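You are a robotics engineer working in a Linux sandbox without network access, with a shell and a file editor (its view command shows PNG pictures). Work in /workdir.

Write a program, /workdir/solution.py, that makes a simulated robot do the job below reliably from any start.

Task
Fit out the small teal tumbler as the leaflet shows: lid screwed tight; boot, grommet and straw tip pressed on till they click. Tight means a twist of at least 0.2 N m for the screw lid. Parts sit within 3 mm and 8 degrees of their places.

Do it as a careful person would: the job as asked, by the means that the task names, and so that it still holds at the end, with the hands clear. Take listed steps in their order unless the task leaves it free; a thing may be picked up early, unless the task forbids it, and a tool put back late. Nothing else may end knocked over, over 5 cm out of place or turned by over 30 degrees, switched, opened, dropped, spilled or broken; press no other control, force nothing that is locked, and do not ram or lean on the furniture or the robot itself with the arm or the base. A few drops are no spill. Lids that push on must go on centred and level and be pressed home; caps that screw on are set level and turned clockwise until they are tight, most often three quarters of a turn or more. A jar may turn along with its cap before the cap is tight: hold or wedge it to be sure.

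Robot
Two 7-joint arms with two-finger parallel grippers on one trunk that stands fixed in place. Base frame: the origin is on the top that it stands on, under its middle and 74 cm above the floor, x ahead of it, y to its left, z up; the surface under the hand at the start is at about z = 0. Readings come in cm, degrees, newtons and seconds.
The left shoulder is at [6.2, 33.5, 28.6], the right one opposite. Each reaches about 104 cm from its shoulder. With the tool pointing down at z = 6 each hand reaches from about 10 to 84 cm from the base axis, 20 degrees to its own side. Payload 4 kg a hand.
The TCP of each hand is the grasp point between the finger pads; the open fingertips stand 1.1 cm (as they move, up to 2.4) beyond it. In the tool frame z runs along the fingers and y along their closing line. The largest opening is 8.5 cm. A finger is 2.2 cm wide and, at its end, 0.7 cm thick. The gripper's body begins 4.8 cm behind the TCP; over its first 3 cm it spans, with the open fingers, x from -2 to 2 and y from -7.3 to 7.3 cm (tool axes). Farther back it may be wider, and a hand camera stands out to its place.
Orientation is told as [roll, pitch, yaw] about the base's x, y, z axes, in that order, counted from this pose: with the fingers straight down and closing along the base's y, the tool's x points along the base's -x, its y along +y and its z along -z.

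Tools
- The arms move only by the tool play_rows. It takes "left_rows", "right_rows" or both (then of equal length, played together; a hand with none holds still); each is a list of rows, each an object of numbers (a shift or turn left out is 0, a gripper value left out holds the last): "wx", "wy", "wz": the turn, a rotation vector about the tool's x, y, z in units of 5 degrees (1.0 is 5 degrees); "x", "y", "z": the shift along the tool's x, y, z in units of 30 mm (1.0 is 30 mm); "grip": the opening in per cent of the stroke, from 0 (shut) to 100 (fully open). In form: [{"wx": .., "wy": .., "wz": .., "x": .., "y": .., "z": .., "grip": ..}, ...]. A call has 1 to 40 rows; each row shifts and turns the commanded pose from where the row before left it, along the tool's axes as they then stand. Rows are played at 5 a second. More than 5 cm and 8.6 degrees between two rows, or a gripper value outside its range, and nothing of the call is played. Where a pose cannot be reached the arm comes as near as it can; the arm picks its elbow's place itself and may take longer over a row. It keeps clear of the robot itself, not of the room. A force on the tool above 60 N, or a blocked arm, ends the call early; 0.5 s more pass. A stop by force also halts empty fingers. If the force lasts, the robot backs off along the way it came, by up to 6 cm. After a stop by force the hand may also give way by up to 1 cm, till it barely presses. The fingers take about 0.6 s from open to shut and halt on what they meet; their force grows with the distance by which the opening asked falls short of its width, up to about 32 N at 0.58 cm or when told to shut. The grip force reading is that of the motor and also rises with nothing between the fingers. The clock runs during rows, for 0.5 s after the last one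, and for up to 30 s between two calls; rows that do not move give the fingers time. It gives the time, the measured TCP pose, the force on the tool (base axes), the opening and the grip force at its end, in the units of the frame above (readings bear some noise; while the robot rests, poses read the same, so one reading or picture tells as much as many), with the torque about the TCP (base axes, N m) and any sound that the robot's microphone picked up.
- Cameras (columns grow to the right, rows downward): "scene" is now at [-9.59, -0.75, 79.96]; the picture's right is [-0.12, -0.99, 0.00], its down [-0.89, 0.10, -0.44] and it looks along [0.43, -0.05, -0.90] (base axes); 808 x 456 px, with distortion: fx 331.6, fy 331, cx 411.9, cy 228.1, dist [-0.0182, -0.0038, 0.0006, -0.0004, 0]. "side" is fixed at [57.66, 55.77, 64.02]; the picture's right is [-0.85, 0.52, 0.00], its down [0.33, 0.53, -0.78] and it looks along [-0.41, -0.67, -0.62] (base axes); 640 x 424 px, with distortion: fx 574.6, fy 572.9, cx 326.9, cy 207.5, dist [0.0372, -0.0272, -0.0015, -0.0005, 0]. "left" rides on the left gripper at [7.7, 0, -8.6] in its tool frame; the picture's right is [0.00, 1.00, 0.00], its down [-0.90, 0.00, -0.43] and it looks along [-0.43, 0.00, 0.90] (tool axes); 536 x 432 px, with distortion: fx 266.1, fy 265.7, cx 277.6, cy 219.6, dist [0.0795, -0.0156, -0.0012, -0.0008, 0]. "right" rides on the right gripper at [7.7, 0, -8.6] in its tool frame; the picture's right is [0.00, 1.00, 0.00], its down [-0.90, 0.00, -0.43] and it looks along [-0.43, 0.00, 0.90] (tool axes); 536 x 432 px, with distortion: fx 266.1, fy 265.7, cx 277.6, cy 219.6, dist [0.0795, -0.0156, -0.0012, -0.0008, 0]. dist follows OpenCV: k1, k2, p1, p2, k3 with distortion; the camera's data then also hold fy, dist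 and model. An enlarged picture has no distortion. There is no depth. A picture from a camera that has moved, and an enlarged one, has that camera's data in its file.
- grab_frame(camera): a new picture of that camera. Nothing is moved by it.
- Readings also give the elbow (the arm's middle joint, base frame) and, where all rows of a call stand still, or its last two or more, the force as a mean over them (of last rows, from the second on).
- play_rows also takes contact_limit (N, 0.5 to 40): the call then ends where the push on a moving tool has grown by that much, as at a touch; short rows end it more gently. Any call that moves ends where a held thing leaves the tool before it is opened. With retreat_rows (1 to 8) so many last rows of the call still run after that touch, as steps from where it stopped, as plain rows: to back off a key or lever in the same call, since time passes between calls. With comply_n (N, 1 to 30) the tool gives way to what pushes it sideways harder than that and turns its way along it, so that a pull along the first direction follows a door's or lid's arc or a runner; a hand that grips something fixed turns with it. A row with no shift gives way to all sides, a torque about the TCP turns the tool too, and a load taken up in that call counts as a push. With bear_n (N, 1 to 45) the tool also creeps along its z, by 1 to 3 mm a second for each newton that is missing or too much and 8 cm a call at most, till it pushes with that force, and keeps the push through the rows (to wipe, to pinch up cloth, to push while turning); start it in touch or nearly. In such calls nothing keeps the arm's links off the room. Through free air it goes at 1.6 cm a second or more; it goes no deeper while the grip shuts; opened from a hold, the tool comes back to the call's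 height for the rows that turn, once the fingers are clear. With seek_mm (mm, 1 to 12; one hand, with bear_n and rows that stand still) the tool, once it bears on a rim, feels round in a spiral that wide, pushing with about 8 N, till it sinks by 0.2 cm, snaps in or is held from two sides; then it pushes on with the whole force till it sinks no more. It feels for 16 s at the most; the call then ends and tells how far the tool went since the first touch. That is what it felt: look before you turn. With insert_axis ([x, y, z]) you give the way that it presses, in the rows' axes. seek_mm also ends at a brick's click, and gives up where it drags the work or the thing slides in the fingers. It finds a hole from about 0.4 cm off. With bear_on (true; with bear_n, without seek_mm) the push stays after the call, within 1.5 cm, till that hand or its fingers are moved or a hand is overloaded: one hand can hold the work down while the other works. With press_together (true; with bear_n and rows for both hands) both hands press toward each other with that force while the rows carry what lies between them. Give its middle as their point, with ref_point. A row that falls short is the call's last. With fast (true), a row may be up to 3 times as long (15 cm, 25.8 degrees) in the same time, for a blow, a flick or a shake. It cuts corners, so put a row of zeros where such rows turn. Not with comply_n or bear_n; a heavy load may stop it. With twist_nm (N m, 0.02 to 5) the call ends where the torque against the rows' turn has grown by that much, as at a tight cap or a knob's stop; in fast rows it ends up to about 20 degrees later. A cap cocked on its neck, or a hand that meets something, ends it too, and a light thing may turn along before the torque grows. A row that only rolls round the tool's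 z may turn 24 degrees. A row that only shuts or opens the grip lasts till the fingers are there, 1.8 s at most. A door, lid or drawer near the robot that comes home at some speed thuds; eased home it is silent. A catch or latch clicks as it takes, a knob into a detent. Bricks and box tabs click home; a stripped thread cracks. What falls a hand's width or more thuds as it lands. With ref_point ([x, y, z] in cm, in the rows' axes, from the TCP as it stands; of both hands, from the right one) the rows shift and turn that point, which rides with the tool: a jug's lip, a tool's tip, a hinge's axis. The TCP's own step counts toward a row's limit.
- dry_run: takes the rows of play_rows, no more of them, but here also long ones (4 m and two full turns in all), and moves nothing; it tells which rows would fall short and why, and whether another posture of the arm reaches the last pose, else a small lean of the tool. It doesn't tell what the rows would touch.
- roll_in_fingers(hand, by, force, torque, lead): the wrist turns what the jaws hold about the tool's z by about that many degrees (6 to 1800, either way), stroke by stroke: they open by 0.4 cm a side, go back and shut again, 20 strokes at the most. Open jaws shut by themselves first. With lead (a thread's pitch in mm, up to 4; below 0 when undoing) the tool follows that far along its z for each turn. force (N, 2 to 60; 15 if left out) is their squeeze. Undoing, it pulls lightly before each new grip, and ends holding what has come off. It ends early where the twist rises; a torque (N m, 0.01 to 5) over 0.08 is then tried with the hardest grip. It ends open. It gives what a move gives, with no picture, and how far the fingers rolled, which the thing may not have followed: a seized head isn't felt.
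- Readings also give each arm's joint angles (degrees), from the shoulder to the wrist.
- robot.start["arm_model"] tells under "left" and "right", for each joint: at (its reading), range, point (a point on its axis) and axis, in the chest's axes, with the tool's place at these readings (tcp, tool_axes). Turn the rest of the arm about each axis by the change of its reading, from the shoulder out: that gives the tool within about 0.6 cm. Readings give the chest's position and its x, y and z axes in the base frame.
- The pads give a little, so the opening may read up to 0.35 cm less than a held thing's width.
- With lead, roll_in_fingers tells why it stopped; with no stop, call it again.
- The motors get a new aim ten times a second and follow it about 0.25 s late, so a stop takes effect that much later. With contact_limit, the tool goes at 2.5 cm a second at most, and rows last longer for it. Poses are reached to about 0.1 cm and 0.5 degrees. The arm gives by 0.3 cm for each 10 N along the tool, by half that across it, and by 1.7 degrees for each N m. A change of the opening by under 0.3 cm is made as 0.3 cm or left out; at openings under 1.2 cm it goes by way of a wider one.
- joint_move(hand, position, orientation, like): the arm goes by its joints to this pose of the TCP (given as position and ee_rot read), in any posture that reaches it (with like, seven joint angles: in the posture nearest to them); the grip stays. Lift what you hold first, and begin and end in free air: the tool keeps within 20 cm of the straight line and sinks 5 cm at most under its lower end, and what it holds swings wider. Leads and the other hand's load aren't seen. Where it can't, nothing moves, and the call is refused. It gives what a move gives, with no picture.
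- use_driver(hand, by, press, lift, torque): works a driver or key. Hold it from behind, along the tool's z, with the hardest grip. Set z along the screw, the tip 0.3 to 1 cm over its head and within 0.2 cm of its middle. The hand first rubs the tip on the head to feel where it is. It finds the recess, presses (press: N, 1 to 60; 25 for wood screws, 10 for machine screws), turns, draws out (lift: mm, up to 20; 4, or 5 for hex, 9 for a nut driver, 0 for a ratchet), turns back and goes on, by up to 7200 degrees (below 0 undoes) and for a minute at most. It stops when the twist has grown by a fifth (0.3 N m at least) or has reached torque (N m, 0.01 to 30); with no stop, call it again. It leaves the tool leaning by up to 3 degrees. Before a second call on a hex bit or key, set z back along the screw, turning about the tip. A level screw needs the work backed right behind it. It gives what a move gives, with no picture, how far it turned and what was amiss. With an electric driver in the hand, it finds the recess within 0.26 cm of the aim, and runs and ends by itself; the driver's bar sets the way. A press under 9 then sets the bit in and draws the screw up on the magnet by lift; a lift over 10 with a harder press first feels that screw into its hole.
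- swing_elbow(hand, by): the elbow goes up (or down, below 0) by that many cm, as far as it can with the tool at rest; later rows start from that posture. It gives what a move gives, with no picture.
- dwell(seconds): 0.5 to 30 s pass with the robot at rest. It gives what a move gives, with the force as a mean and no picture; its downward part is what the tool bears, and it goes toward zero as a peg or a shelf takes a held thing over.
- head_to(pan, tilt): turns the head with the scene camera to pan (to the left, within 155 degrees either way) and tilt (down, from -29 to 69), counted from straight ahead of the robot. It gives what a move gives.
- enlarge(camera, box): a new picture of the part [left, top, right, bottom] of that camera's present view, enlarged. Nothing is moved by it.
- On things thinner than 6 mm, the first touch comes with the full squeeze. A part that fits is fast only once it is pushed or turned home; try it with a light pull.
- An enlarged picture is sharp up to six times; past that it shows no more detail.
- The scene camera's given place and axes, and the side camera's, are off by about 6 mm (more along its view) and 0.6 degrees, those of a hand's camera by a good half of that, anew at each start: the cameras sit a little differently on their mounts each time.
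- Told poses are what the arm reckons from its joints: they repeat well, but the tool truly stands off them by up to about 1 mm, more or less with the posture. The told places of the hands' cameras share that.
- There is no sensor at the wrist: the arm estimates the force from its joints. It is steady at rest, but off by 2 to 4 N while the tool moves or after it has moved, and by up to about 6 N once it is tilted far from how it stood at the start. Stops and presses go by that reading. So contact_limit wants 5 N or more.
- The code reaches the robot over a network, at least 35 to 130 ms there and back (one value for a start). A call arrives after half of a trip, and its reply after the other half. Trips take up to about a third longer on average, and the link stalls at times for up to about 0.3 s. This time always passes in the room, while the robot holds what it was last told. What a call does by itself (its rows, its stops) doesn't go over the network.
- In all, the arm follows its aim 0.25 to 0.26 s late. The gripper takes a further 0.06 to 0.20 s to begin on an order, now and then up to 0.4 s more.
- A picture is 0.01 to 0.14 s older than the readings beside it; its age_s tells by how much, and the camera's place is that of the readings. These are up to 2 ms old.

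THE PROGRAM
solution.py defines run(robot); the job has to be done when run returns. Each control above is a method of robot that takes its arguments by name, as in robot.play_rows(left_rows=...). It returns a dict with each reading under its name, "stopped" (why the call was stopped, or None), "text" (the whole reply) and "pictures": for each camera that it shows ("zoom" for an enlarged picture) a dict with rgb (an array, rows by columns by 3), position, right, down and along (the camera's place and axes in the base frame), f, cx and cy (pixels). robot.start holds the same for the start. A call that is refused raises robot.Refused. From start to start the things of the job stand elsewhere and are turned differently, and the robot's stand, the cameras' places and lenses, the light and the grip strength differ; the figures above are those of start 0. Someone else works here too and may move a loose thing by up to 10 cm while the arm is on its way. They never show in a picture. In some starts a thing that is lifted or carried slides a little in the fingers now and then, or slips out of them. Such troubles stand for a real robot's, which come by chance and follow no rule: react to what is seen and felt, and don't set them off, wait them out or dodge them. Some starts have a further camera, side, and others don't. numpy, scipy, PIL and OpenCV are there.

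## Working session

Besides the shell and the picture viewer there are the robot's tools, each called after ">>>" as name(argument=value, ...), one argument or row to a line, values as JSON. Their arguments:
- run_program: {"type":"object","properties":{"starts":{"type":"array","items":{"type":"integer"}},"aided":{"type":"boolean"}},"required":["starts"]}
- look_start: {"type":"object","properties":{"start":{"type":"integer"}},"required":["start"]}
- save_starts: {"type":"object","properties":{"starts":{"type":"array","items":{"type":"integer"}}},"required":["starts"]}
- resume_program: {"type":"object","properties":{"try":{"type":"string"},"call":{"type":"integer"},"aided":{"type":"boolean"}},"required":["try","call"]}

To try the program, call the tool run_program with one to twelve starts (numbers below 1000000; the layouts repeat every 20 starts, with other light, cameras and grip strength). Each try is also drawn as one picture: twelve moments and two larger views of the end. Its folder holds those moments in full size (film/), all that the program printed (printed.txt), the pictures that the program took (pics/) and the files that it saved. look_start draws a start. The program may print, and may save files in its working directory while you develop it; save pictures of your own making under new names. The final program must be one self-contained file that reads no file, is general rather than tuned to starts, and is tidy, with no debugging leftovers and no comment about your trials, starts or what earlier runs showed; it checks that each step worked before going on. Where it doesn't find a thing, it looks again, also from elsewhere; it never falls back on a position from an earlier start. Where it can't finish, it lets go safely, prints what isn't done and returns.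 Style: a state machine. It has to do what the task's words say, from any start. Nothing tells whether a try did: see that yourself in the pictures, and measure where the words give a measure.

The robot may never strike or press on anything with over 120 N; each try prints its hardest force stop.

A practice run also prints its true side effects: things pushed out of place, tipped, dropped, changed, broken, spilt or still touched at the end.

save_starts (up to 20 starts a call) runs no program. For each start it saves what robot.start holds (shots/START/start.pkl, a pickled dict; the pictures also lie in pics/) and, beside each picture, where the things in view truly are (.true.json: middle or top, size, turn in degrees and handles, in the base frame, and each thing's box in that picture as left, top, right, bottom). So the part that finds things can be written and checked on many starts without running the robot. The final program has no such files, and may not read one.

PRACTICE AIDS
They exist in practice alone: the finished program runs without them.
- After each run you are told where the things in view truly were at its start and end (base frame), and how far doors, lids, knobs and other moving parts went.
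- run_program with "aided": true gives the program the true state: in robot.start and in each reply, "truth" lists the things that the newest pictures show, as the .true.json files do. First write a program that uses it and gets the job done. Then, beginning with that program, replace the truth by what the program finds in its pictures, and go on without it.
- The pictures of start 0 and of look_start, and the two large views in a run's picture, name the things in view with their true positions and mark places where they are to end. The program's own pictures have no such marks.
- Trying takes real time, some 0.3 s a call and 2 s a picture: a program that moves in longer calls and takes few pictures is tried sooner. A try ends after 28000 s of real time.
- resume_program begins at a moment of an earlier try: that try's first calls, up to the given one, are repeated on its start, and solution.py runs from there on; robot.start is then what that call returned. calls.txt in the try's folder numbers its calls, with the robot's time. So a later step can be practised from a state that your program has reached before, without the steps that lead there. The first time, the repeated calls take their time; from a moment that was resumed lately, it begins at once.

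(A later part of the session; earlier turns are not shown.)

```bash
cd /workdir; cat src/46_room.py
```

```text
# --------------------------------------------------------------------------- what is where

ROUGH = (.5, .5, .3, 8., 8., 8.)        # slack of a fit after a search, ...
LEVEL = (.4, .4, .3, .4, .4, 8.)        # ... and of one whose thing lies level


class Room:
    """All that the robot knows of the table."""

    def __init__(self):
        self.parts = make_parts()
        self.named = {part.name: part for part in self.parts}
        self.boards, self.post, self.leaflet = make_fixtures()
        self.fixtures = self.boards + [self.post, self.leaflet]
        self.holders = {}               # pegs and rails, by the part that was seen on them
        self.mistakes = {}              # by the part: places where a closer look showed nothing
        self.placed = None              # a part on the tumbler that is not yet found to sit right

    def known(self, but=()):
        return [thing for thing in self.fixtures + self.parts if thing.pose is not None and thing not in but]

    def fitted(self):
        return [part for part in self.parts if part.fitted]

    def stack(self):
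        return [part for part in self.parts if part.fitted or part is self.placed]

    def solids(self, but=()):
        bounds = [Solid(shift(0, 72, 50), (100, 10, 50)), Solid(shift(76, 0, 50), (10, 100, 50))]
        if self.leaflet.pose is None:
            bounds.append(Solid(shift(z=9), (100, 100, 9)))
        holders = [solid for part, solid in self.holders.items() if part not in but]
        return bounds + holders + [solid for thing in self.known(but) for solid in thing.solids()]

    def screens(self, but=()):
        return figures(thing for thing in self.known(but) if thing is not self.leaflet)

    @staticmethod
    def trunk(side=None):
        """The robot's own stand, head post and shoulders, without the shoulder on that side."""
        return ([Solid(shift(-1, 0, 6), (9, 3, 6)), rod(5, 0, 6),
                 rod(2.5, 0, 72).moved(shift(z=11) @ turn('y', -11))]
                + [rod(6, 0, 35, 6, 33 * sign) for name, sign in SIDES.items() if name != side])

    def off_boards(self, points):
        """How far the points lie outside the boards, seen from above; below 0 over one."""
        flat = [Solid(board.pose, (*board.shell[0].half[:2], 999)) for board in self.boards]
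        return np.min([solid.distance(points) for solid in flat], 0)

    def middle(self):
        return np.mean([board.pose[:3, 3] for board in self.boards], 0)

    def in_work_area(self, points):
        """Which points lie round the boards, and not under the leaflet."""
        sheet = (points - self.leaflet.pose[:3, 3]) @ self.leaflet.pose[:3, :3]
        hidden = (sheet[:, 0] > -1.5) & (np.abs(sheet[:, 1]) < 25)
        return (points[:, 0] > 5) & (points[:, 0] < 53) & (np.abs(points[:, 1] - self.middle()[1]) < 43) & ~hidden

    # ---- the furniture

    def fixtures_stand(self, view):
        """Is the furniture known, and does the scene camera show the boards where they were?"""
        if any(thing.pose is None for thing in self.fixtures):
            return False
        self.register(view, (.6, .6, 0, 0, 0, .3))
        return all(refit(board, board.pose, [view], (.5, .5, .1, .3, .3, 1.5), self.screens([board])).score > 0.4
                   for board in self.boards)

    def find_boards(self, view):
        """Looks for the boards and the post in a view of the whole table."""
        def clear_of_boards(points, pose):
            taken = [board.pose[:2, 3] for board in self.boards if board.pose is not None]
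            return in_range(points, pose) & np.all([norm(points[:, :2] - at, axis=1) > 16 for at in taken], 0)

        for thing in self.fixtures:
            thing.pose = None
        for board in self.boards:
            self._place(board, view, list(board.attitudes(board.rests, 8.)), clear_of_boards, 0.3)
        self._place_post(view)
        poses = sorted((board.pose for board in self.boards), key=lambda pose: norm((pose - self.post.pose)[:2, 3]))
        for board, pose in zip(self.boards, poses):         # the wider one bears the post
            board.pose = refit(board, pose, [view], (.6, .6, 0, 0, 0, 1.5)).pose

    def measure_board(self, board, view):
        """Corrects a board's place by the view of a hand camera, which is truer than the scene camera."""
        fit = refit(board, board.pose, [view], (1.5, 1.5, 0, 0, 0, 1.5), self.post.figure(), 3000)
        if fit.score < 0.3:
            raise Trouble('a board is not where it was seen')
        board.pose = fit.pose

    def complete(self, view):
        """Corrects the scene camera's place by the measured boards, and finds the other furniture."""
        self.post.pose = None
        self.register(view, (1.1, 1.1, 1.2, .4, .4, .4))
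        self._place_post(view)
        self._place(self.leaflet, view, turn('z', np.arange(-36., 37., 6.)), in_range, 0.4)

    def _place_post(self, view):
        self._place(self.post, view, [shift(z=BOARD_TOP)], lambda points, pose: self.off_boards(points) < 0, 0.15)

    def _place(self, thing, view, poses, allowed, least):
        fits = find(thing, [view], poses, allowed, [(1., 1., .1, .3, .3, 5.)], count=3)
        if not fits or fits[0].merit < least:
            raise Trouble(f'the {thing.name} is not in sight')
        thing.pose = upright(fits[0].pose, poses[0][2, 3])

    def register(self, view, slack):
        """Corrects the scene camera's place by the things whose places are known."""
        fit = Fit(self.screens(), np.eye(4), [view], shift(*self.middle()), slack).search().polish()
        view.camera = inv(fit.pose) @ view.camera

    def review(self, view, centre, but):
        """Corrects the places of the things around a point by a hand camera's view."""
        for thing in self.known(but + self.stack()):
            if min(solid.distance(centre) for solid in thing.solids()) < 12:
                fit = refit(thing, thing.pose, [view], (.9, .9, .02, .1, .1, 1.5), self.screens([thing]))
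                if fit.score > 0.55 and fit.shown > 0.2:
                    change = fit.pose @ inv(thing.pose)
                    thing.pose = fit.pose
                    if thing in self.holders:
                        self.holders[thing] = self.holders[thing].moved(change)

    def crowding(self, points, radius, but):
        """How unfit places on the table are for a thing that needs that much room; 0 is good."""
        gaps = [solid.distance(points + height * UP) - wanted for solid in self.solids(but) + self.trunk()
                for height, wanted in ((1.5, radius), (8., radius + 4))]
        gaps += [norm(points - part.middle(), axis=-1) - radius - 8 for part in self.known(but + self.fixtures)
                 if part.heights(part.pose).min() < 0.6]
        return np.maximum(0, -np.min(gaps, 0))

    def free_spot(self, radius, but, near=(26., 0.)):
        """The place on the table, near the given one, with most room for a thing."""
        points = np.array([(x, y, 0.) for x in range(17, 42) for y in range(-30, 31)])
        return points[np.argmin(self.crowding(points, radius, but) + norm(points[:, :2] - near, axis=1) / 15)]

    # ---- the tumbler with what is on it

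    def cup(self, parts):
        """The parts up to the grommet as one thing."""
        parts = parts[1:2] + parts[:1] + parts[2:6]
        pose = shift(*self.named['boot'].pose[:3, 3])
        cup = Thing('tumbler', parts[0].colour, moved(figures(parts), inv(pose)), [],
                    period=360 if self.named['handle'] in parts else None)
        cup.pose = pose
        return cup

    def move_cup(self, change):
        for part in self.stack():
            part.pose = change @ part.pose

    def cup_shift(self, view, screens, slack):
        """How far from its known place a hand camera shows the tumbler, going by its round parts."""
        round_parts = [part for part in self.fitted()[:6] if part.period is None]
        cup = self.cup(round_parts)
        axes = shift(*cup.pose[:2, 3], min(cup.heights(cup.pose).max(), 14.))
        screens = screens + figures(part for part in self.fitted() if part not in round_parts)
        for play, least in ((slack, 0.38), (1.5, 0.55)):
            fit = Fit(cup.bodies, cup.pose, [view], axes, (play, play, .01, .03, .03, 0.), screens).search().polish()
            if fit.score > least or fit.shown < 0.2 and play == slack:
                return shift(*fit.step[:2] * (fit.score > 0.45))
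        raise Trouble('the tumbler is not where it was')

    def find_cup(self, views):
        """Looks for the tumbler anywhere in the views. Tells whether it is there."""
        cup = self.cup(self.stack())
        fits = find(cup, views, self.resting(cup, cup.rests),
                    lambda points, pose: self.may_lie(cup, points, pose) & self.in_work_area(points),
                    [LEVEL], self.screens(self.parts), count=6)
        if not fits or fits[0].merit < 0.3:
            return False
        level = BOARD_TOP * (self.off_boards(fits[0].pose[:3, 3]) < 0)
        self.move_cup(upright(fits[0].pose, level) @ inv(cup.pose))
        return True

    def look_on_cup(self, part, view):
        """The part's pose on the tumbler: where it is thought to be, or any way up on the top; else None."""
        least = 0.57 if part.name in ('seal', 'lid') else 0.35      # these two resemble the bare neck
        screens = self.screens([part])
        close, loose = (refit(part, part.pose, [view], slack, screens, 2000, 0.25)
                        for slack in ((.03, .03, .3, .5, .5, 10.), (.4, .4, .4, 8., 8., 10.)))
        fit = loose if loose.merit > close.merit + 0.1 else close
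        if fit.merit > least + 0.12:
            return fit.pose
        x, y, base = self.named['boot'].pose[:3, 3]
        top = max(other.heights(other.pose).max() for other in self.fitted()[:6])
        poses = [shift(z=base + part.seat + 0.4) @ pose for pose in part.attitudes(lying(0, 20))]
        poses += [shift(z=top - 0.4 - part.heights(pose).min()) @ pose for pose in part.attitudes(part.rests)]
        wide = find(part, [view], poses, lambda points, pose: norm(points[:, :2] - (x, y), axis=1) < 4,
                    [ROUGH], screens, count=8)
        if wide and wide[0].merit > max(fit.merit + 0.15, 0.55):
            return wide[0].pose
        return fit.pose if fit.merit > least else None

    # ---- the loose parts

    def may_lie(self, thing, points, pose):
        """At which points the thing may be, at the height of that pose."""
        off = self.off_boards(points)
        return off < 1.5 if thing.heights(pose).min() > 0.1 else off > -1.5

    def on_peg(self, point):
        """Is the point on a holder? An empty one resembles the small parts."""
        return any(norm(point[:2] - solid.pose[:2, 3]) < 1.3 for solid in self.holders.values())

    def resting(self, part, rests):
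        """The part's poses, at the origin, on the table, on a board and in its holder."""
        poses = [shift(z=part.stand) @ pose for pose in part.attitudes(lying(0))] if part.stand else []
        for pose in part.attitudes(rests):
            poses += [shift(z=level - part.heights(pose).min()) @ pose for level in (0, BOARD_TOP)]
        return poses

    def sightings(self, part, views, rests, near=None, count=6):
        """The fits of a loose part, best first; near limits the search to (point, distance)."""
        def allowed(points, pose):
            free = self.may_lie(part, points, pose)
            if near:
                return free & (norm(points[:, :2] - near[0][:2], axis=1) < near[1])
            free &= self.in_work_area(points)
            cores = points - part.middle(pose) + part.core(pose)
            for other in self.known(self.fixtures + [part]):
                if other.colour == part.colour:
                    free &= norm(cores - other.core(other.pose), axis=1) > min(part.radius, other.radius)
            for place in self.mistakes.get(part, ()):
                free &= norm(points[:, :2] - place[:2], axis=1) > 2
            return free

        fits = find(part, views, self.resting(part, rests), allowed, [LEVEL, ROUGH], self.screens([part]), count)
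        return [fit for fit in fits if fit.merit > 0.62 or not self.on_peg(part.middle(fit.pose))]

    def look_for(self, part, view, near=None, count=6):
        """The best fit of a loose part that may lie any way up, if there is one."""
        fits = self.sightings(part, [view], part.rests, near, count)
        if near and fits:
            unmoved = refit(part, shift(*near[0] - part.middle()) @ part.pose, [view], LEVEL, fits[0].screens)
            if unmoved.merit > fits[0].merit and unmoved.support > 0.8 * fits[0].support:
                fits = [unmoved]
        return with_bow(part, fits[0]) if fits else None

    def survey(self, wide, close, parts):
        """Looks for these parts: as they usually lie, in the wide views and then the close ones, then any way up.

        A part that does not show is taken to be hidden where it was last seen."""
        last_seen = {part: part.pose for part in parts}
        for part in parts:
            part.pose = None
        for views, count, least in ((wide, 1, 0.55), (close, 1, 0.55), (wide + close, None, 0.3)):
            for colour in dict.fromkeys(part.colour for part in parts):
                group = [part for part in parts if part.colour == colour and part.pose is None]
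                choices = [[(part, fit) for fit in self.sightings(part, views, part.rests[:count]) if fit.merit > least]
                           for part in group]
                for part, fit in allot(choices):
                    self.note(part, self.settled(part, with_bow(part, fit)))
        for part in parts:
            part.pose = last_seen[part] if part.pose is None else part.pose

    def settled(self, part, fit):
        """The pose, along the fit's line of sight, in which the part best rests on something."""
        middle = part.middle(fit.pose)
        pose, sight = levelled(fit.pose, middle, 6.), middle - fit.views[0].eye
        off, on_end = self.off_boards(middle), abs(pose[2, 2]) > 0.999
        levels = {BOARD_TOP: off < 1.5, 0.: off > -min(part.radius, 1.5)}
        if on_end and part.stand:
            levels = {**(levels if (0, 0) in part.rests else {}), part.stand: off < 0}
        choices = [(fit.merit - 0.08, fit.pose)]
        for level in (level for level, possible in levels.items() if possible):
            rise = level - part.heights(pose).min()
            rested = refit(part, shift(*sight * rise / sight[2]) @ pose, fit.views, at_rest(pose, .15), fit.screens, 500)
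            choices.append((rested.merit + 0.08 * (level == part.stand), rested.pose))
        return max(choices, key=lambda choice: choice[0])[1]

    def note(self, part, pose):
        """Keeps a loose part's pose, and the holder that it shows to be there."""
        if part.name == 'straw':        # its ends look alike
            pose = min(pose, pose @ part.flip, key=lambda pose: norm(pose[:3, 3] - part.foot))
        if part.period is None:
            pose = frame(pose[:3, 3], pose[:3, 2], (1e-3, 0, 1))
        part.pose = pose
        if part.in_holder() and BOARD_TOP < part.stand < 4:
            self.holders[part] = rod(min(part.radius, 2.), 0, part.stand + 0.8, *pose[:2, 3])


def in_range(points, _):
    """Which points lie where furniture may stand."""
    return (points[:, 0] > 8) & (points[:, 0] < 80) & (np.abs(points[:, 1]) < 52)


def levelled(pose, pivot, limit=4.):
    """The pose, set exactly on end or on its side if it nearly is."""
    error = wrap(between(pose[:3, 2], UP), 90.)
    correction = np.radians(error) * unit(np.cross(pose[:3, 2], UP)) * (abs(error) < limit)
    return nudge(np.r_[pivot, correction]) @ shift(*-pivot) @ pose


def at_rest(pose, play):
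    """The slack of a fit whose thing rests at the pose's height."""
    tilt = 0.03 if abs(wrap(between(pose[:3, 2], UP), 90.)) < 0.5 else 2.
    return play, play, 0.01, tilt, tilt, 2.


def upright(pose, height):
    """The level pose at that height that is nearest to the given one."""
    return shift(*pose[:2, 3], height) @ turn('z', azimuth(pose[:3, 0]))
```

```bash
cd /workdir; cat src/60_plans.py
```

```text
# --------------------------------------------------------------------------- planning

SPINS = np.arange(0., 360., 15.)
HANDLE_HEADING = 235.       # toward the robot, where it keeps out of a steadying hand's way
HOVER = 4.5                 # the height from which a part is lined up
REGRIP_COST = 12.           # of putting a part down to take it anew
SWEEP = 6.                  # by which a part is pushed out of a corner
STROKE_ANGLE = 240.         # of one turn of the wrist on the lid


def tightness(gap, least, wanted):
    """A cost that grows as a gap shrinks from wanted to least, and forbids less."""
    return np.where(gap < least, np.inf, 3 * np.maximum(0, (wanted - gap) / (wanted - least)) ** 2)


def best_way(arm, runs, costs, solids, travel=1 / 300):
    """The cheapest of some runs of tool poses: its index, first joints and cost."""
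    index = np.flatnonzero(np.isfinite(costs))
    if not len(index):
        return None, None, np.inf
    joints, cost = arm.postures(runs[index], solids)
    cost = cost + costs[index] + travel * np.abs(joints - arm.joints).max(1)
    best = np.argmin(cost)
    return index[best], joints[best], cost[best]


def best_arm(arms, runs, costs, solids, purpose, **options):
    """The arm that does best with one of the runs, that run's index and its first joints."""
    ways = [(arm, *best_way(arm, runs, costs, solids, **options)) for arm in arms]
    arm, index, joints, cost = min(ways, key=lambda way: way[3])
    if not np.isfinite(cost):
        raise Trouble(f'no hand can {purpose}')
    return arm, index, joints


def plan_look(room, arms, point, heights, part=None):
    """The arm, joints and tool pose for a look down on a point, with the part in plain view."""
    solids = room.solids()
    leans = np.concatenate([np.eye(4)[None], turn('z', SPINS[::3]) @ turn('y', 25)])
    tools = shift(*point) @ pairs(pairs(leans, shift(z=heights)), turn('z', SPINS[::2])) @ HANG
    costs = tightness(gap_to_solids(place_balls(tools, hand_balls(STROKE)), solids + room.trunk()), 1.5, 4.)
    costs += between(tools[:, :3, 2], -UP) / 15 + norm(tools[:, :3, 3] - point, axis=1) / 4
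    if part:
        marks = carry(part.pose, part.hull[::len(part.hull) // 25])
        sights = (tools @ arms[0].mount)[:, None, :3, 3] - marks
        along = np.linspace(0.03, 0.9, 24)[:, None, None]
        rays = marks + along[..., None] * sights
        hidden = np.any([solid.distance(rays) < along for solid in room.solids([part])
                         if solid.distance(point) < 18], (0, 1))
        plain = in_sight(carry(inv(tools), marks).reshape(-1, 3), arms[0].mount[:3, 3], finger_blocks(STROKE))
        costs += 12 * (hidden | ~plain.reshape(sights.shape[:2])).mean(1)
        if part.name == 'straw' and part is not room.placed:        # seen end-on, it shows neither height nor lean
            costs += 6 * np.maximum(0, 1 - np.abs(wrap(between(sights.mean(1), part.pose[:3, 2]), 180.)) / 30)
    arm, index, joints = best_arm(arms, tools[:, None], costs, solids, 'look there')
    return arm, joints, tools[index]


def headings(room, part):
    """The turns about the vertical at which the part may go on, and their costs."""
    if part.name == 'handle':
        return SPINS, (wrap(SPINS - HANDLE_HEADING) / 45) ** 2
    if part.name == 'daisy':
        return azimuth(room.named['handle'].pose[:3, 0]) + SPINS[::4], np.zeros(6)
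    return SPINS, np.zeros(len(SPINS))


def socket(room, part):
    """The pose of the part's place, and the height above it at which the part enters."""
    if part.name == 'boot':
        return shift(*room.free_spot(4.5, [part])), 0.5
    place = shift(*room.named['boot'].pose[:3, 3]) @ shift(z=part.seat)
    return place, max(other.heights(other.pose).max() for other in room.fitted()) - place[2, 3]


def plan_place(room, arm, part, grasp, hold, place, entry):
    """How an arm that holds the part so can put it on: hovering pose, joints and cost."""
    solids = room.solids(room.fitted() + [part])
    spins, costs = headings(room, part)
    seated = place @ turn('z', spins)
    runs = shift(z=[entry + HOVER, 0.]) @ (seated @ inv(hold))[:, None]
    gap = gap_to_solids(place_balls(runs, hand_balls(grasp.opening)), solids + room.trunk()).min(1)
    if part.name == 'handle':
        gap = np.minimum(gap, gap_to_solids(place_balls(seated, part.balls), solids))
    if part.click is not None:          # the pads must not land before it is in
        cup = [solid for other in room.fitted() for solid in other.solids()]
        costs = costs + tightness(gap_to_solids(place_balls(runs[:, 1], hand_balls(grasp.width)), cup), -0.13, 0.1)
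    index, joints, cost = best_way(arm, runs, costs + tightness(gap, 0.3, 2.), solids)
    return (None, None, cost) if index is None else (runs[index, 0], joints, cost)


def ways_to_take(room, arms, part):
    """Every free way to take the part where it lies, cheapest first."""
    neighbours = room.stack() if room.placed else [part]
    cup = [solid for other in room.stack() if other is not part for solid in other.solids()]
    if part.name == 'handle' and part.in_holder():
        neighbours.append(room.post)
    solids = room.solids(neighbours)
    near = [solid for solid in solids + room.trunk() if solid.distance(part.middle()) < 40]
    surface = np.column_stack([part.hull, np.zeros(len(part.hull))])[::len(part.hull) // 150 + 1]
    ways = []
    for pose in (part.pose @ flip for flip in part.ways_up()):
        for grasp in part.grasps:
            lean = between((pose @ grasp.tools)[:, :3, 2], -UP)
            index = np.flatnonzero(lean < 62)
            if not len(index):
                continue
            grips, wide = grasp.tools[index], hand_balls(grasp.opening)
            back = fingertip(grasp.opening) + 1.5 - carry(inv(grips), surface[:, :3])[..., 2].min(1)
            runs = (pose @ grips)[:, None] @ shift(z=-np.outer(back, [1, .5, .2, 0]))
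            gap = np.minimum(gap_to_solids(place_balls(runs, wide), near).min(1),
                             gap_to_solids(place_balls(runs[:, -1], hand_balls(grasp.width)), near))
            costs = grasp.costs[index] + 6 * ~grasp.fits[index] + (lean[index] / 30) ** 2 + tightness(gap, 0.05, 1.)
            if cup:
                wanted = 0.1 if room.placed else 1.5
                costs += 8 * np.maximum(0, wanted - gap_to_solids(place_balls(runs, wide), cup).min(1))
            costs[gap_to_balls(place_balls(grips, wide), surface) < 0.1] = np.inf
            free = np.flatnonzero(np.isfinite(costs))
            for arm in arms if len(free) else ():
                joints, cost = arm.postures(runs[free][:, ::3], solids)
                cost = cost + costs[free] + np.abs(joints - arm.joints).max(1) / 300
                ways += [SimpleNamespace(arm=arm, grasp=grasp, pose=pose, grip=grips[k], fits=grasp.fits[index[k]],
                                         start=runs[k, 0], joints=q, cost=c)
                         for k, q, c in zip(free, joints, cost) if c < 40]
    return sorted(ways, key=lambda way: way.cost)


def plan_pick(room, arms, part, doubts):
    """The best way to take the part so that it can go on, at once or by a change of hands.

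    doubts lists the ways that have failed."""
    place, entry = socket(room, part)
    best, least = None, np.inf
    for way in ways_to_take(room, arms, part)[:120]:
        if way.cost >= least - 0.3:
            break
        hold = inv(way.grip)
        cost = way.cost + 3 * sum(norm(way.start - other.start) < 1.5 for other in doubts)
        if way.fits:
            cost += min(plan_place(room, way.arm, part, way.grasp, hold, place, entry)[2], REGRIP_COST + 6)
        elif best is None or best.fits or cost + 1 < best.cost:
            takes = ways_to_take_over(room, way.arm, part, way.grasp, hold)
            cost += min([take.cost for take in takes] + [REGRIP_COST])
        else:
            continue
        if cost < least:
            best, least = way, cost
    return best


def plan_sweep(room, arms, part):
    """How shut fingertips can sweep the part to a freer place: the arm, its joints and the tool's poses."""
    solids, middle, hull = room.solids([part]), part.middle(), carry(part.pose, part.hull)
    ways = (turn('z', azimuth(part.pose[:3, 2]) + SPINS[::2]) @ shift(1.))[:, :3, 3]
    ends = middle * (1, 1, 0) + SWEEP * ways
    costs = room.crowding(ends, part.radius + 3, [part]) + norm(ends - room.middle(), axis=1) / 10
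    for share in (0.3, 0.6, 1.):
        swept = shift(*(share * SWEEP * ways + 0.3 * UP).T) @ part.pose
        costs[gap_to_solids(place_balls(swept, part.balls), solids) < 0] = np.inf
    tools = pairs(pairs(turn('z', SPINS[::3]), turn('y', [0., 20., 40.])), turn('z', SPINS[::3])) @ HANG
    balls = place_balls(tools, hand_balls(0.))
    tools = shift(z=hull[:, 2].min() + 0.2 - np.min(balls[..., 2] - balls[..., 3], 1)) @ tools
    tools[:, :2, 3] = middle[:2] - fingertip(0.) * tools[:, :2, 2]
    runs = []
    for way in ways:
        behind = np.min((hull - middle) @ way) - 1.8
        path = np.outer(behind + (SWEEP + 1) * np.array([0, 0, .5, 1, 1]), way) + np.outer([3, 0, 0, 0, 3], UP)
        runs.append(shift(*path.T) @ tools[:, None])
    runs = np.concatenate(runs)
    costs = np.repeat(costs, len(tools)) + between(runs[:, 0, :3, 2], -UP) / 15
    costs += tightness(gap_to_solids(place_balls(runs, hand_balls(0.)), solids + room.trunk()).min(1), 0.05, 1.)
    arm, index, joints = best_arm(arms, runs, costs, solids, 'get at it')
    return arm, joints, runs[index]


def ways_to_take_over(room, giver, part, held_by, hold):
    """The grasps by which the other hand can take the part from the giver and put it on."""
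    place, entry = socket(room, part)
    hands = [place_balls(inv(hold), hand_balls(opening)) for opening in (held_by.width, held_by.opening)]
    ways = []
    for flip in part.ways_up():
        for grasp in (grasp for grasp in part.grasps if grasp.fits.any()):
            grips = grasp.tools[grasp.fits]
            runs = (flip @ grips)[:, None] @ shift(z=[-3., -1.5, 0.])
            shut = place_balls(flip @ grips, hand_balls(grasp.width))
            gap = np.min([gap_to_balls(place_balls(runs, hand_balls(grasp.opening)), hands[0]).min(1),
                          gap_to_balls(shut, hands[0]), gap_to_balls(shut, hands[1])], 0)
            costs = grasp.costs[grasp.fits] + tightness(gap, 0.05, 0.8)
            ways += [SimpleNamespace(grasp=grasp, flip=flip, grip=grip, cost=cost)
                     for grip, cost in zip(grips, costs) if np.isfinite(cost)]
    ways = sorted(ways, key=lambda way: way.cost)[:12]
    for way in ways:
        way.cost += plan_place(room, giver.other, part, way.grasp, inv(way.grip), place, entry)[2]
    return sorted((way for way in ways if np.isfinite(way.cost)), key=lambda way: way.cost)


def plan_meeting(room, giver, standoff):
    """Where two hands can meet over the table, and how the second one takes the part."""
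    taker, part, solids = giver.other, giver.part, room.solids()
    chance = np.random.default_rng(2)
    poses = shift(*chance.uniform((27, -12, 14), (40, 12, 32), (5000, 3)).T)
    poses[:, :3, :3] = Rotation.from_quat(chance.normal(size=(5000, 4))).as_matrix()
    poses = poses @ shift(*-part.centre)
    plans = []
    for way in ways_to_take_over(room, giver, part, giver.grasp, giver.hold)[:6]:
        runs = {giver: poses[:, None] @ inv(giver.hold) @ shift(z=[0., -6.]),
                taker: poses[:, None] @ way.flip @ way.grip @ shift(z=[-standoff, 0.])}
        likely = np.flatnonzero(np.all([(run[:, 0, 2, 2] < 0.2) & (run[:, 0, 1, 2] * SIDES[arm.side] < 0.1)
                                        for arm, run in runs.items()], 0))
        cost = way.cost + poses[likely, 2, 3] / 15 + between(runs[taker][likely, 0, :3, 2], -UP) / 60
        joints = {}
        for arm, run in runs.items():
            joints[arm], more = arm.postures(run[likely], solids)
            cost = cost + more + np.abs(joints[arm] - arm.joints).max(1) / 300
        for k in np.argsort(cost)[:20]:
            hands = [place_balls(runs[arm][likely[k]], arm.tool_balls(None if arm is giver else STROKE)) for arm in runs]
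            links = [link_balls(arm.side, joints[arm][k]) for arm in runs]
            gap = min(*(gap_to_solids(hand, solids + room.trunk()).min() for hand in hands),
                      gap_to_balls(*links) - 2, *(gap_to_balls(hands[i], links[1 - i]).min() - 2 for i in (0, 1)))
            plans.append(SimpleNamespace(way=way, cost=cost[k] + tightness(gap, 2., 5.),
                                         poses={arm: runs[arm][likely[k], 0] for arm in runs},
                                         joints={arm: joints[arm][k] for arm in runs}))
    plan = min(plans, key=lambda plan: plan.cost, default=None)
    return plan if plan and np.isfinite(plan.cost) else None


def plan_lay(room, arm):
    """How the held part can be put down at a free place, as upright as it will rest: joints and tool poses."""
    part, solids = arm.part, room.solids()
    tools = pairs(turn('z', SPINS), turn('y', np.arange(-60., 61., 6.))) @ HANG
    held = carry(tools @ arm.hold, part.hull[::len(part.hull) // 300 + 1])
    hands = place_balls(tools, hand_balls(arm.grasp.opening))
    bottom = held[..., 2].min(1)
    lowest = np.minimum(bottom, np.min(hands[..., 2] - hands[..., 3], 1) - 0.15)
    tilt = between((tools @ arm.hold)[:, :3, 2], UP)
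    unrest = np.min([np.abs(tilt - abs(rest)) for rest, _ in part.rests], 0)
    costs = 6 * (bottom - lowest) + unrest / 5 + tilt / 20 + between(tools[:, :3, 2], -UP) / 40
    spot = room.free_spot(min(part.radius, 6.) + 5, [], (30., 10. * SIDES[arm.side]))
    tools = shift(*(spot - np.column_stack([held[..., :2].mean(1), lowest])).T) @ tools
    runs = shift(z=[4., -0.2]) @ tools[:, None]
    gap = gap_to_solids(place_balls(shift(z=2.) @ tools, arm.tool_balls()), solids + room.trunk())
    index, joints, _ = best_way(arm, runs, costs + tightness(gap, 0.5, 2.), solids)
    if index is None:
        raise Trouble('there is no place to put it down')
    return joints, runs[index]


def lid_grips(room, sweep):
    """Runs of tool poses that come down on the lid and turn it clockwise, and their gaps."""
    lid = room.named['lid']
    grips = shift(*lid.pose[:3, 3]) @ turn('z', SPINS) @ shift(z=0.6 + fingertip(lid.grasps[0].width)) @ HANG
    runs = grips[:, None] @ np.concatenate([shift(z=[-3.5]), turn('z', np.linspace(0, sweep, int(sweep / 40) + 2))])
    solids = room.solids(room.fitted() + [lid]) + room.trunk()
    return runs, gap_to_solids(place_balls(runs, hand_balls(lid.grasps[0].opening)), solids).min(1)


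def plan_turn(room, arms, sweep):
    """The arm, joints and tool pose from which the lid can be turned that far."""
    runs, gap = lid_grips(room, sweep)
    arm, index, joints = best_arm(arms, runs, tightness(gap, 0.5, 2.), room.solids(room.fitted()), 'turn it')
    return arm, joints, runs[index, 0]


def plan_tightening(room, arms, sweep):
    """One hand round the tumbler's body and the other on its lid, clear of each other."""
    lid, handle = room.named['lid'], room.named['handle']
    solids = room.solids(room.fitted() + [lid])
    clasps = pairs(pairs(shift(z=[5.5, 7., 8.5]), turn('z', np.arange(-110., 111., 10.))), turn('y', [55., 62., 70., 80.]))
    clasps = shift(*room.named['boot'].pose[:3, 3]) @ pairs(clasps, turn('z', [0., 180.])) @ HANG @ shift(z=-0.9)
    clasps = clasps[:, None] @ shift(z=[-7., -3.5, 0.])
    hands = place_balls(clasps, hand_balls(7.8))
    costs = tightness(gap_to_solids(hands, solids + room.trunk() + handle.solids()[1:]).min(1), 0.6, 2.5)
    costs += tightness(gap_to_solids(hands[:, -1], [solid for part in (room.named['boot'], handle, lid)
                                                    for solid in part.solids()]), 0.3, 1.)
    free = np.flatnonzero(np.isfinite(costs))
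    twists, gap = lid_grips(room, sweep)
    turning = place_balls(twists, hand_balls(lid.grasps[0].opening))
    plans = []
    for holder in arms if len(free) else ():
        joints, cost = holder.postures(clasps[free], solids)
        twist_joints, twist_cost = holder.other.postures(twists, solids)
        links = link_balls(holder.other.side, twist_joints)
        for k in np.argsort(cost + costs[free])[:25]:
            body = np.concatenate([hands[free[k], -1], link_balls(holder.side, joints[k])])
            between_arms = np.minimum(gap_to_balls(turning, body).min(1), gap_to_balls(links, body) - 2)
            total = cost[k] + costs[free[k]] + twist_cost + tightness(gap, 0.5, 2.) + tightness(between_arms, 0.8, 3.)
            j = np.argmin(total)
            plans.append(SimpleNamespace(holder=holder, clasp=clasps[free[k]], clasp_joints=joints[k],
                                         twist=twists[j], twist_joints=twist_joints[j], cost=total[j]))
    plan = min(plans, key=lambda plan: plan.cost, default=None)
    return plan if plan and np.isfinite(plan.cost) else None
```

```bash
cd /workdir; cat w/lg.sh; cat dev/drop.py; for s in 461 467; do echo == $s; cat runs/043_start$s/printed.txt | grep -v '^ ' | tail -25 | cut -c1-200; done
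```

```text
#!/bin/bash
# lg.sh RUN [from] [to] [v]: compact log
d=$(ls -d /workdir/runs/$1* | head -1)
python3 - "$d/log.txt" "${2:-0}" "${3:-99999}" "${4:-}" <<'P'
import sys,re
f,a,b,v=sys.argv[1],int(sys.argv[2]),int(sys.argv[3]),sys.argv[4]; n=0
for l in open(f):
    l=l.rstrip(); m=re.match(r'  (\d+) ',l)
    if m: n=int(m[1])
    if not a<=n<=b: continue
    if m and 'v' not in v:
        if 'enlarge' in l: print(' ',n,'look',l.split()[2]); continue
        if not re.search(r'heard|reach|stop|force|touch|twist|block|grip0\.0|left the',l.split(' w=')[-1]+l[:22]): continue
    if m and ' joint ' in l and 'j' not in v and l.rstrip()[-1].isdigit(): continue
    if l.startswith('   after') and re.match(r'   after (next|recover|survey|prepare)',l): continue
    if l.startswith('== next') or 'fit review' in l and 'r' not in v or 'fit calibrate' in l or 'fit register' in l: continue
    l=re.sub(r"stopped in row (\d+).*",r"STOP\1",l).replace("{'contact_limit':","{c"); l=re.sub(r" age \d+| Mz=\S+","",l); l=re.sub(r'\[ +','[',l); l=re.sub(r' +\]',']',l); l=re.sub(r'(?<=\S) +',' ',l).replace(', ',',').replace("'",'')
    print(l[:260])
P

# ---- dev only: forced drops
import random as _rd
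_R = _rd.Random(); _DROP = {}; _DROPPED = []
_PARTS = ['boot', 'tumbler', 'handle', 'seal', 'lid', 'grommet', 'straw', 'daisy', 'tip']
for _n in _R.sample(_CHOICE, _COUNT): _DROP[_n] = _R.choice([1, 2, 2, 3, 3, 4, 5])
_call2 = Link.call
def _c2(self, control, **kw):
    r = _call2(self, control, **kw); job = _J[0]
    arm = next((a for a in job.arms if a.part and a.part.name in _DROP), None)
    rows = arm and kw.get(arm.side + '_rows')
    if arm and job.state.name in ('PICK', 'LINE_UP') and (kw.get('hand') == arm.side or rows and 'grip' not in rows[0]):
        name = arm.part.name; _DROP[name] -= 1
        if _DROP[name] <= 0:
            del _DROP[name]; print('FORCED DROP', name, arm.pose[:3, 3])
            _call2(self, 'play_rows', **{arm.side + '_rows': [{'grip': min(100., (arm.opening + 1.0) / STROKE * 100)}, {'x': 0.}, {'x': 0.}]})
            r = _call2(self, 'play_rows', **{arm.side + '_rows': [{'grip': 0.}]}); r['stopped'] = 'the held thing left the tool (forced)'
    return r
Link.call = _c2
== 461
[263] FORCED DROP grommet [24.95  5.76 18.42]
[265] grommet: it slipped out of the fingers
[345] FORCED DROP daisy [24.97  5.66 25.75]
[347] daisy: the left arm was stopped: the held thing left the tool (forced)
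[371] daisy: it is not seen in its place
[384] daisy: it is not seen in its place
[402] daisy: it is not where it was seen
[474] daisy: the daisy is nowhere to be seen
[495] daisy: it is not seen in its place
[512] daisy: it is not seen in its place
[526] daisy: it is not where it was seen
[602] daisy: the daisy is nowhere to be seen
[620] daisy: it is not seen in its place
[628] daisy: it is not seen in its place
[643] daisy: it is not where it was seen
[715] daisy: the daisy is nowhere to be seen
[730] Not done: daisy, tip
cpu 1204
== 467
[106] FORCED DROP handle [21.59 -4.16 19.08]
[108] handle: it slipped out of the fingers
[127] handle: it is not seen in its place
[130] handle: it is not seen in its place
[430] FORCED DROP daisy [21.92 -4.16 25.82]
[432] daisy: the left arm was stopped: the held thing left the tool (forced)
[459] daisy: it is not seen in its place
[476] daisy: it is not seen in its place
[493] daisy: it is not where it was seen
[519] daisy: it is not where it was seen
[597] daisy: the daisy is nowhere to be seen
[619] daisy: it is not seen in its place
[626] daisy: it is not seen in its place
[640] daisy: it is not where it was seen
[672] daisy: it is not where it was seen
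[744] daisy: the daisy is nowhere to be seen
[768] daisy: it is not seen in its place
[783] daisy: it is not seen in its place
[797] Not done: daisy, tip
cpu 1040
```

```bash
cd /workdir; cat w/vw.py w/st.py w/fm.py w/ed.py; ls runs/043_start461 | grep -v -E '^(fit|view|state)_' 
```

```text
import glob,pickle,sys,os,json,cv2,numpy as np
for _f in sorted(glob.glob('/workdir/src/[0-6]*.py')): exec(compile(open(_f).read(),_f,'exec'))
np.set_printoptions(precision=2,suppress=True,linewidth=200)
NAME=dict(boot='silicone boot',tumbler='small teal tumbler',handle='ring handle',seal='seal ring',lid='screw lid',grommet='straw grommet',straw='drinking straw',daisy='daisy topper',tip='straw tip')
def rundir(r): return sorted(glob.glob(f'/workdir/runs/{r}*'))[0]
def load(r,n):
    d=rundir(r); ids=sorted(int(x[-8:-4]) for x in glob.glob(d+'/view_*.pkl'))
    pics=sorted(glob.glob(d+'/pics/*_zoom.png'),key=lambda s:int(os.path.basename(s).split('_')[0]))
    D=pickle.load(open(f'{d}/view_{n:04d}.pkl','rb')); rgb=cv2.imread(pics[ids.index(n)-len(ids)])[...,::-1]
    scr=[b for p,o,h in D['tools'].values() for b in moved(finger_blocks(o),p)] if D['camera'][2,3]<70 else []
    v=View(dict(rgb=rgb,f=D['f'],cx=D['middle'][0],cy=D['middle'][1]),D['camera'],D['cast'],scr); v.im=rgb[...,::-1].copy(); v.k=0
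    room=Room()
    for i,t in enumerate(room.fixtures+room.parts): t.pose=D['poses'][t.name+str(i)*(t.name=='board')]
    for p in room.parts: p.fitted=p.name in D.get('fitted',())
    return v,room,D
def draw(v,bodies,screens=()):
    P,px,_,w=v.outline(bodies,5/v.scale(bodies[0].pose[:3,3])); s=v.shows(P,list(screens))
    for q in px[s]: cv2.circle(v.im,(int(round(q[0])),int(round(q[1]))),1,((0,0,255),(0,255,0),(255,80,0),(0,220,255))[v.k%4],-1)
    v.k+=1
def show(vs,cols=3,W=480):
    ims=[getattr(v,'im',v) for v in vs]; ims=[cv2.resize(i,(W,int(i.shape[0]*W/i.shape[1])),interpolation=cv2.INTER_AREA) for i in ims]
    H=max(i.shape[0] for i in ims); ims=[np.pad(i,((0,H-i.shape[0]),(0,0),(0,0))) for i in ims]
    while len(ims)%cols: ims.append(ims[0]*0)
    cv2.imwrite('/workdir/w/m.png',np.vstack([np.hstack(ims[k:k+cols]) for k in range(0,len(ims),cols)]))
def err(part,pose,D):
    t=D['truth'].get(NAME[part.name])
    return f"{part.name} err {part.middle(pose)-t['centre']} tilt {between(pose[:3,2],UP):.0f}/{t['tilt']}" if t else f'{part.name} {part.middle(pose)}'
import glob,pickle,io,time,sys,numpy as np
for _f in sorted(glob.glob('/workdir/src/[0-7]*.py')): exec(compile(open(_f).read(),_f,'exec'))
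np.set_printoptions(legacy="1.25",precision=2,suppress=True,linewidth=200)
def state(r,n):
    f=sorted(glob.glob(f'/workdir/runs/{r}*/state_{n:04d}_*.pkl'),key=__import__('os').path.getmtime)[-1]
    start={f'{s}_{k}':[0,0,0] for s in SIDES for k in('position','ee_rot')}
    job=Job(SimpleNamespace(start=start)); objs=[job, job.link, job.room, *job.arms, *job.room.fixtures, *job.room.parts]
    class U(pickle.Unpickler):
        def persistent_load(self,k):
            if isinstance(k,int): return objs[k]
            return globals()[k[1]] if k[0]=='c' else State[k[1]] if k[0]=='s' else job.room.parts[k[1]].grasps[min(k[2],len(job.room.parts[k[1]].grasps)-1)]
    for o,d in zip(objs,U(open(f,'rb')).load()[1]): vars(o).update(d)
    return job
def put(arm,q):
    T=forward(arm.side,q)[2]; R=arm.link.readings; s=arm.side
    R[s+'_joint angles']=q; R[s+'_position']=T[:3,3]; R[s+'_ee_rot']=Rotation.from_matrix((T@HANG)[:3,:3]).as_euler('xyz',degrees=True); arm.aim=T
import sys,cv2,glob,numpy as np
# fm.py cols W run:ids ...   montage of fit overlays (prefix p for raw pictures)
cols,W=int(sys.argv[1]),int(sys.argv[2]); ims=[]
for a in sys.argv[3:]:
    run,ids=a.split(':'); d=sorted(glob.glob(f'runs/{run}*'))[0]
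    for i in ids.split(','):
        if i.startswith('f'): f=sorted(glob.glob(f'{d}/film/*'))[int(i[1:])]
        elif i.startswith('p'): f=sorted(glob.glob(f'{d}/pics/*_zoom.*g')+glob.glob(f'{d}/pics/*zoom*.png'),key=lambda s:s)[[int(x[-8:-4]) for x in sorted(glob.glob(d+'/view_*.pkl'))].index(int(i[1:]))]
        else: f=f'{d}/fit_{int(i):04d}.jpg'
        im=cv2.imread(f); im=cv2.resize(im,(W,int(im.shape[0]*W/im.shape[1])),interpolation=cv2.INTER_AREA)
        cv2.putText(im,f'{run}:{i}',(4,14),0,.45,(255,255,0),1); ims.append(im)
H=max(i.shape[0] for i in ims); ims=[np.pad(i,((0,H-i.shape[0]),(0,0),(0,0))) for i in ims]
while len(ims)%cols: ims.append(ims[0]*0)
cv2.imwrite('w/m.png',np.vstack([np.hstack(ims[k:k+cols]) for k in range(0,len(ims),cols)]))
def sub(f,a,b,c=1):
    f='/workdir/'+f if '/' in f else [x for x in __import__('glob').glob(f'/workdir/src/{f}*')][0]
    s=open(f).read(); assert s.count(a)>=1,('MISSING',f,a); assert c==0 or s.count(a)==1,('MANY',f,a); open(f,'w').write(s.replace(a,b))
def cut(f,a,b,new):
    import glob; f=glob.glob(f'/workdir/src/{f}*')[0]; s=open(f).read(); i=s.index(a); j=s.index(b,i) if b else len(s); open(f,'w').write(s[:i]+new+s[j:])
calls.txt
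film
film.png
log.txt
pics
printed.txt
solution.py
```

```bash
cd /workdir; w/lg.sh 043_start461 340 405 | cut -c1-220
```

```text
  342 l grip0.0 t=585.5 p=[20.18,-10.93,4.91] r=[0.2,0.2,14.1] F=[-0.4,0.8,1.5] w=3.52 T[20.4,-10.8,3.2]/3 T[25.1,5.7,6.8]/0
   after pick cpu 0.4: daisy at [20.27 -11. 7.19] err [-0.13 -0.1 -0.01] tilt 0.1/3
== line_up daisy [343]
!! FORCED DROP daisy [24.97 5.66 25.75]
  347 l grip0.0 t=595.7 p=[24.99,5.68,25.75] r=[0.1,0.1,16.9] F=[-0.7,-1.8,1.0] w=0.0 T[25.1,6.1,19.1]/39 T[25.1,5.7,6.8]/0
   after line_up cpu 0.1: daisy at [25.06 5.66 24.03] err [-0.04 -0.44 4.93] tilt 0.1/39
!! daisy: the left arm was stopped: the held thing left the tool (forced)
== recover daisy [347]
  348 l grip0.0 t=596.5 p=[24.99,5.68,25.75] r=[0.1,0.2,16.9] F=[-0.7,-1.8,1.0] w=0.0 T[25.1,6.1,19.1]/39 T[25.1,5.7,6.8]/0
== survey daisy [350]
  356 look scene
     fit <genexpr>:board score 0.90 shown 1.00 step [0.03 -0.1 -0.05] [-0.08 0.04 0.26]
     fit <genexpr>:board score 0.87 shown 1.00 step [0.06 0.08 0.01] [0.01 -0.01 0.09]
  357 look left
  358 look right
  359 look scene
  360 look scene
     survey 0.75 tip at [18.63 -16.13 3.96] err [-0.27 0.07 0.06] tilt 0.0/0
     fit settled:tip score 0.75 shown 1.00 step [0.01 -0.01 0.] [0. 0. 0.]
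     fit settled:tip score 0.75 shown 1.00 step [0. -0. 0.] [0. 0. 0.]
== check daisy [360]
  365 look left
     fit cup_shift score 0.73 shown 0.57 step [0.07 0.01 0.] [-0.02 0. 0.]
  371 look left
     fit cup_shift score 0.76 shown 0.67 step [-0.15 -0.06 -0.] [0.03 0.01 0.]
     fit <genexpr>:daisy score 0.16 shown 0.85 step [-0. 0.01 -0.15] [-0.05 -0. 5.74]
     fit <genexpr>:daisy score 0.20 shown 0.83 step [-0.35 -0.07 0.25] [-5.62 12.56 3.97]
     look_on_cup daisy: none
!! daisy: it is not seen in its place
   after check cpu 8.0: daisy at [25.1 5.68 15.25] err [-0. -0.42 -3.85] tilt 0.0/39
== check daisy [371]
  376 look left
     fit cup_shift score 0.72 shown 0.56 step [-0.04 -0.07 0.] [-0. 0.02 0.]
  384 look right
     fit cup_shift score 0.74 shown 0.66 step [-0.14 0.11 0.] [-0. 0.01 0.]
     fit <genexpr>:daisy score 0.15 shown 0.85 step [0.02 0. -0.62] [0. -0.03 7.92]
     fit <genexpr>:daisy score 0.22 shown 0.88 step [0.52 -0.19 0.57] [9.15 -10.65 3.]
     look_on_cup daisy: none
!! daisy: it is not seen in its place
   after check cpu 9.6: daisy: none
== survey daisy [384]
  390 look scene
     fit <genexpr>:board score 0.91 shown 1.00 step [0.02 -0.13 -0.04] [-0.06 0.07 0.26]
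     fit <genexpr>:board score 0.89 shown 1.00 step [0.08 0.12 0.01] [0.01 0. 0.21]
  391 look left
  392 look right
  393 look scene
  394 look scene
     survey 0.79 tip at [19.02 -16.25 3.1] err [0.12 -0.05 -0.8] tilt 0.0/0
     fit settled:tip score 0.80 shown 1.00 step [-0. 0. -0.] [0. -0. -0.]
     fit settled:tip score 0.80 shown 1.00 step [-0.01 0. -0.] [0. -0. -0.]
     survey 0.43 daisy at [11.43 -33.72 1.5] err [-13.67 -39.82 -17.6] tilt 90.0/39
     fit settled:daisy score 0.40 shown 1.00 step [-0.02 0.03 -0.] [0. -0. 0.16]
== inspect daisy [394]
  401 look left
     fit look_for:daisy score 0.18 shown 1.00 step [-0.45 0.04 0.3] [0. 0.02 8.11]
     look_for 0.27 daisy at [11.4 -32.71 1.93] err [-13.7 -38.81 -17.17] tilt 45.6/39
     fit look_for:daisy score 0.18 shown 1.00 step [-0.45 0.04 0.3] [0. 0.02 8.11]
     look_for 0.32 daisy at [7.31 -36.94 1.71] err [-17.79 -43.04 -17.39] tilt 92.9/39
  402 look left
     fit look_for:daisy score 0.04 shown 1.00 step [-0.13 -0.25 0.14] [-0.02 -0.01 -7.35]
     look_for 0.16 daisy at [4.99 -37.44 1.86] err [-20.11 -43.54 -17.24] tilt 90.1/39
   after inspect cpu 19.3: daisy: none
!! daisy: it is not where it was seen
== recover daisy [402]
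== survey daisy [404]
```

```bash
cd /workdir; python3 w/fm.py 3 420 043_start461:p371,p384,p365 043_start467:p459,p476; w/lg.sh 043_start467 430 476 | grep -E 'look|T\[' | cut -c1-200
```

```text
  432 l grip0.0 t=781.2 p=[21.93,-4.17,25.8] r=[0.1,-0.1,48.0] F=[0.8,-1.7,2.1] w=0.0 T[21.9,-4.1,19.0]/23 T[21.9,-4.2,6.8]/0
  433 l grip0.0 t=782.0 p=[21.93,-4.17,25.8] r=[0.1,-0.1,48.0] F=[1.1,-1.8,2.0] w=0.0 T[21.9,-4.1,19.0]/23 T[21.9,-4.2,6.8]/0
  441 look scene
  442 look left
  443 look right
  444 look scene
  445 look scene
  451 look right
  459 look right
     look_on_cup daisy: none
  467 look right
  476 look left
     look_on_cup daisy: none
```

View /workdir/w/m.png

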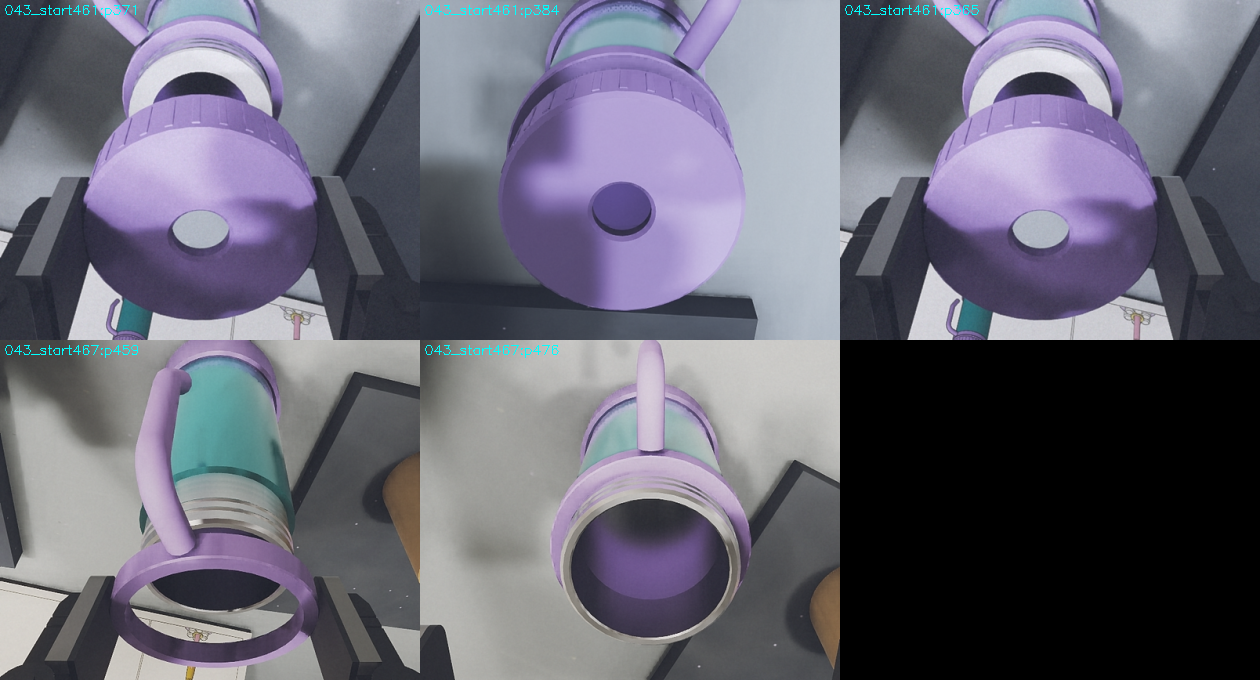

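```bash
cd /workdir; ls runs/043_start461/pics | wc -l; ls runs/043_start461/view_* | wc -l; ls runs/043_start461/pics | grep -c zoom; python3 w/fm.py 4 320 043_start461:371,384 043_start467:459,476
```

```text
340
153
306
```

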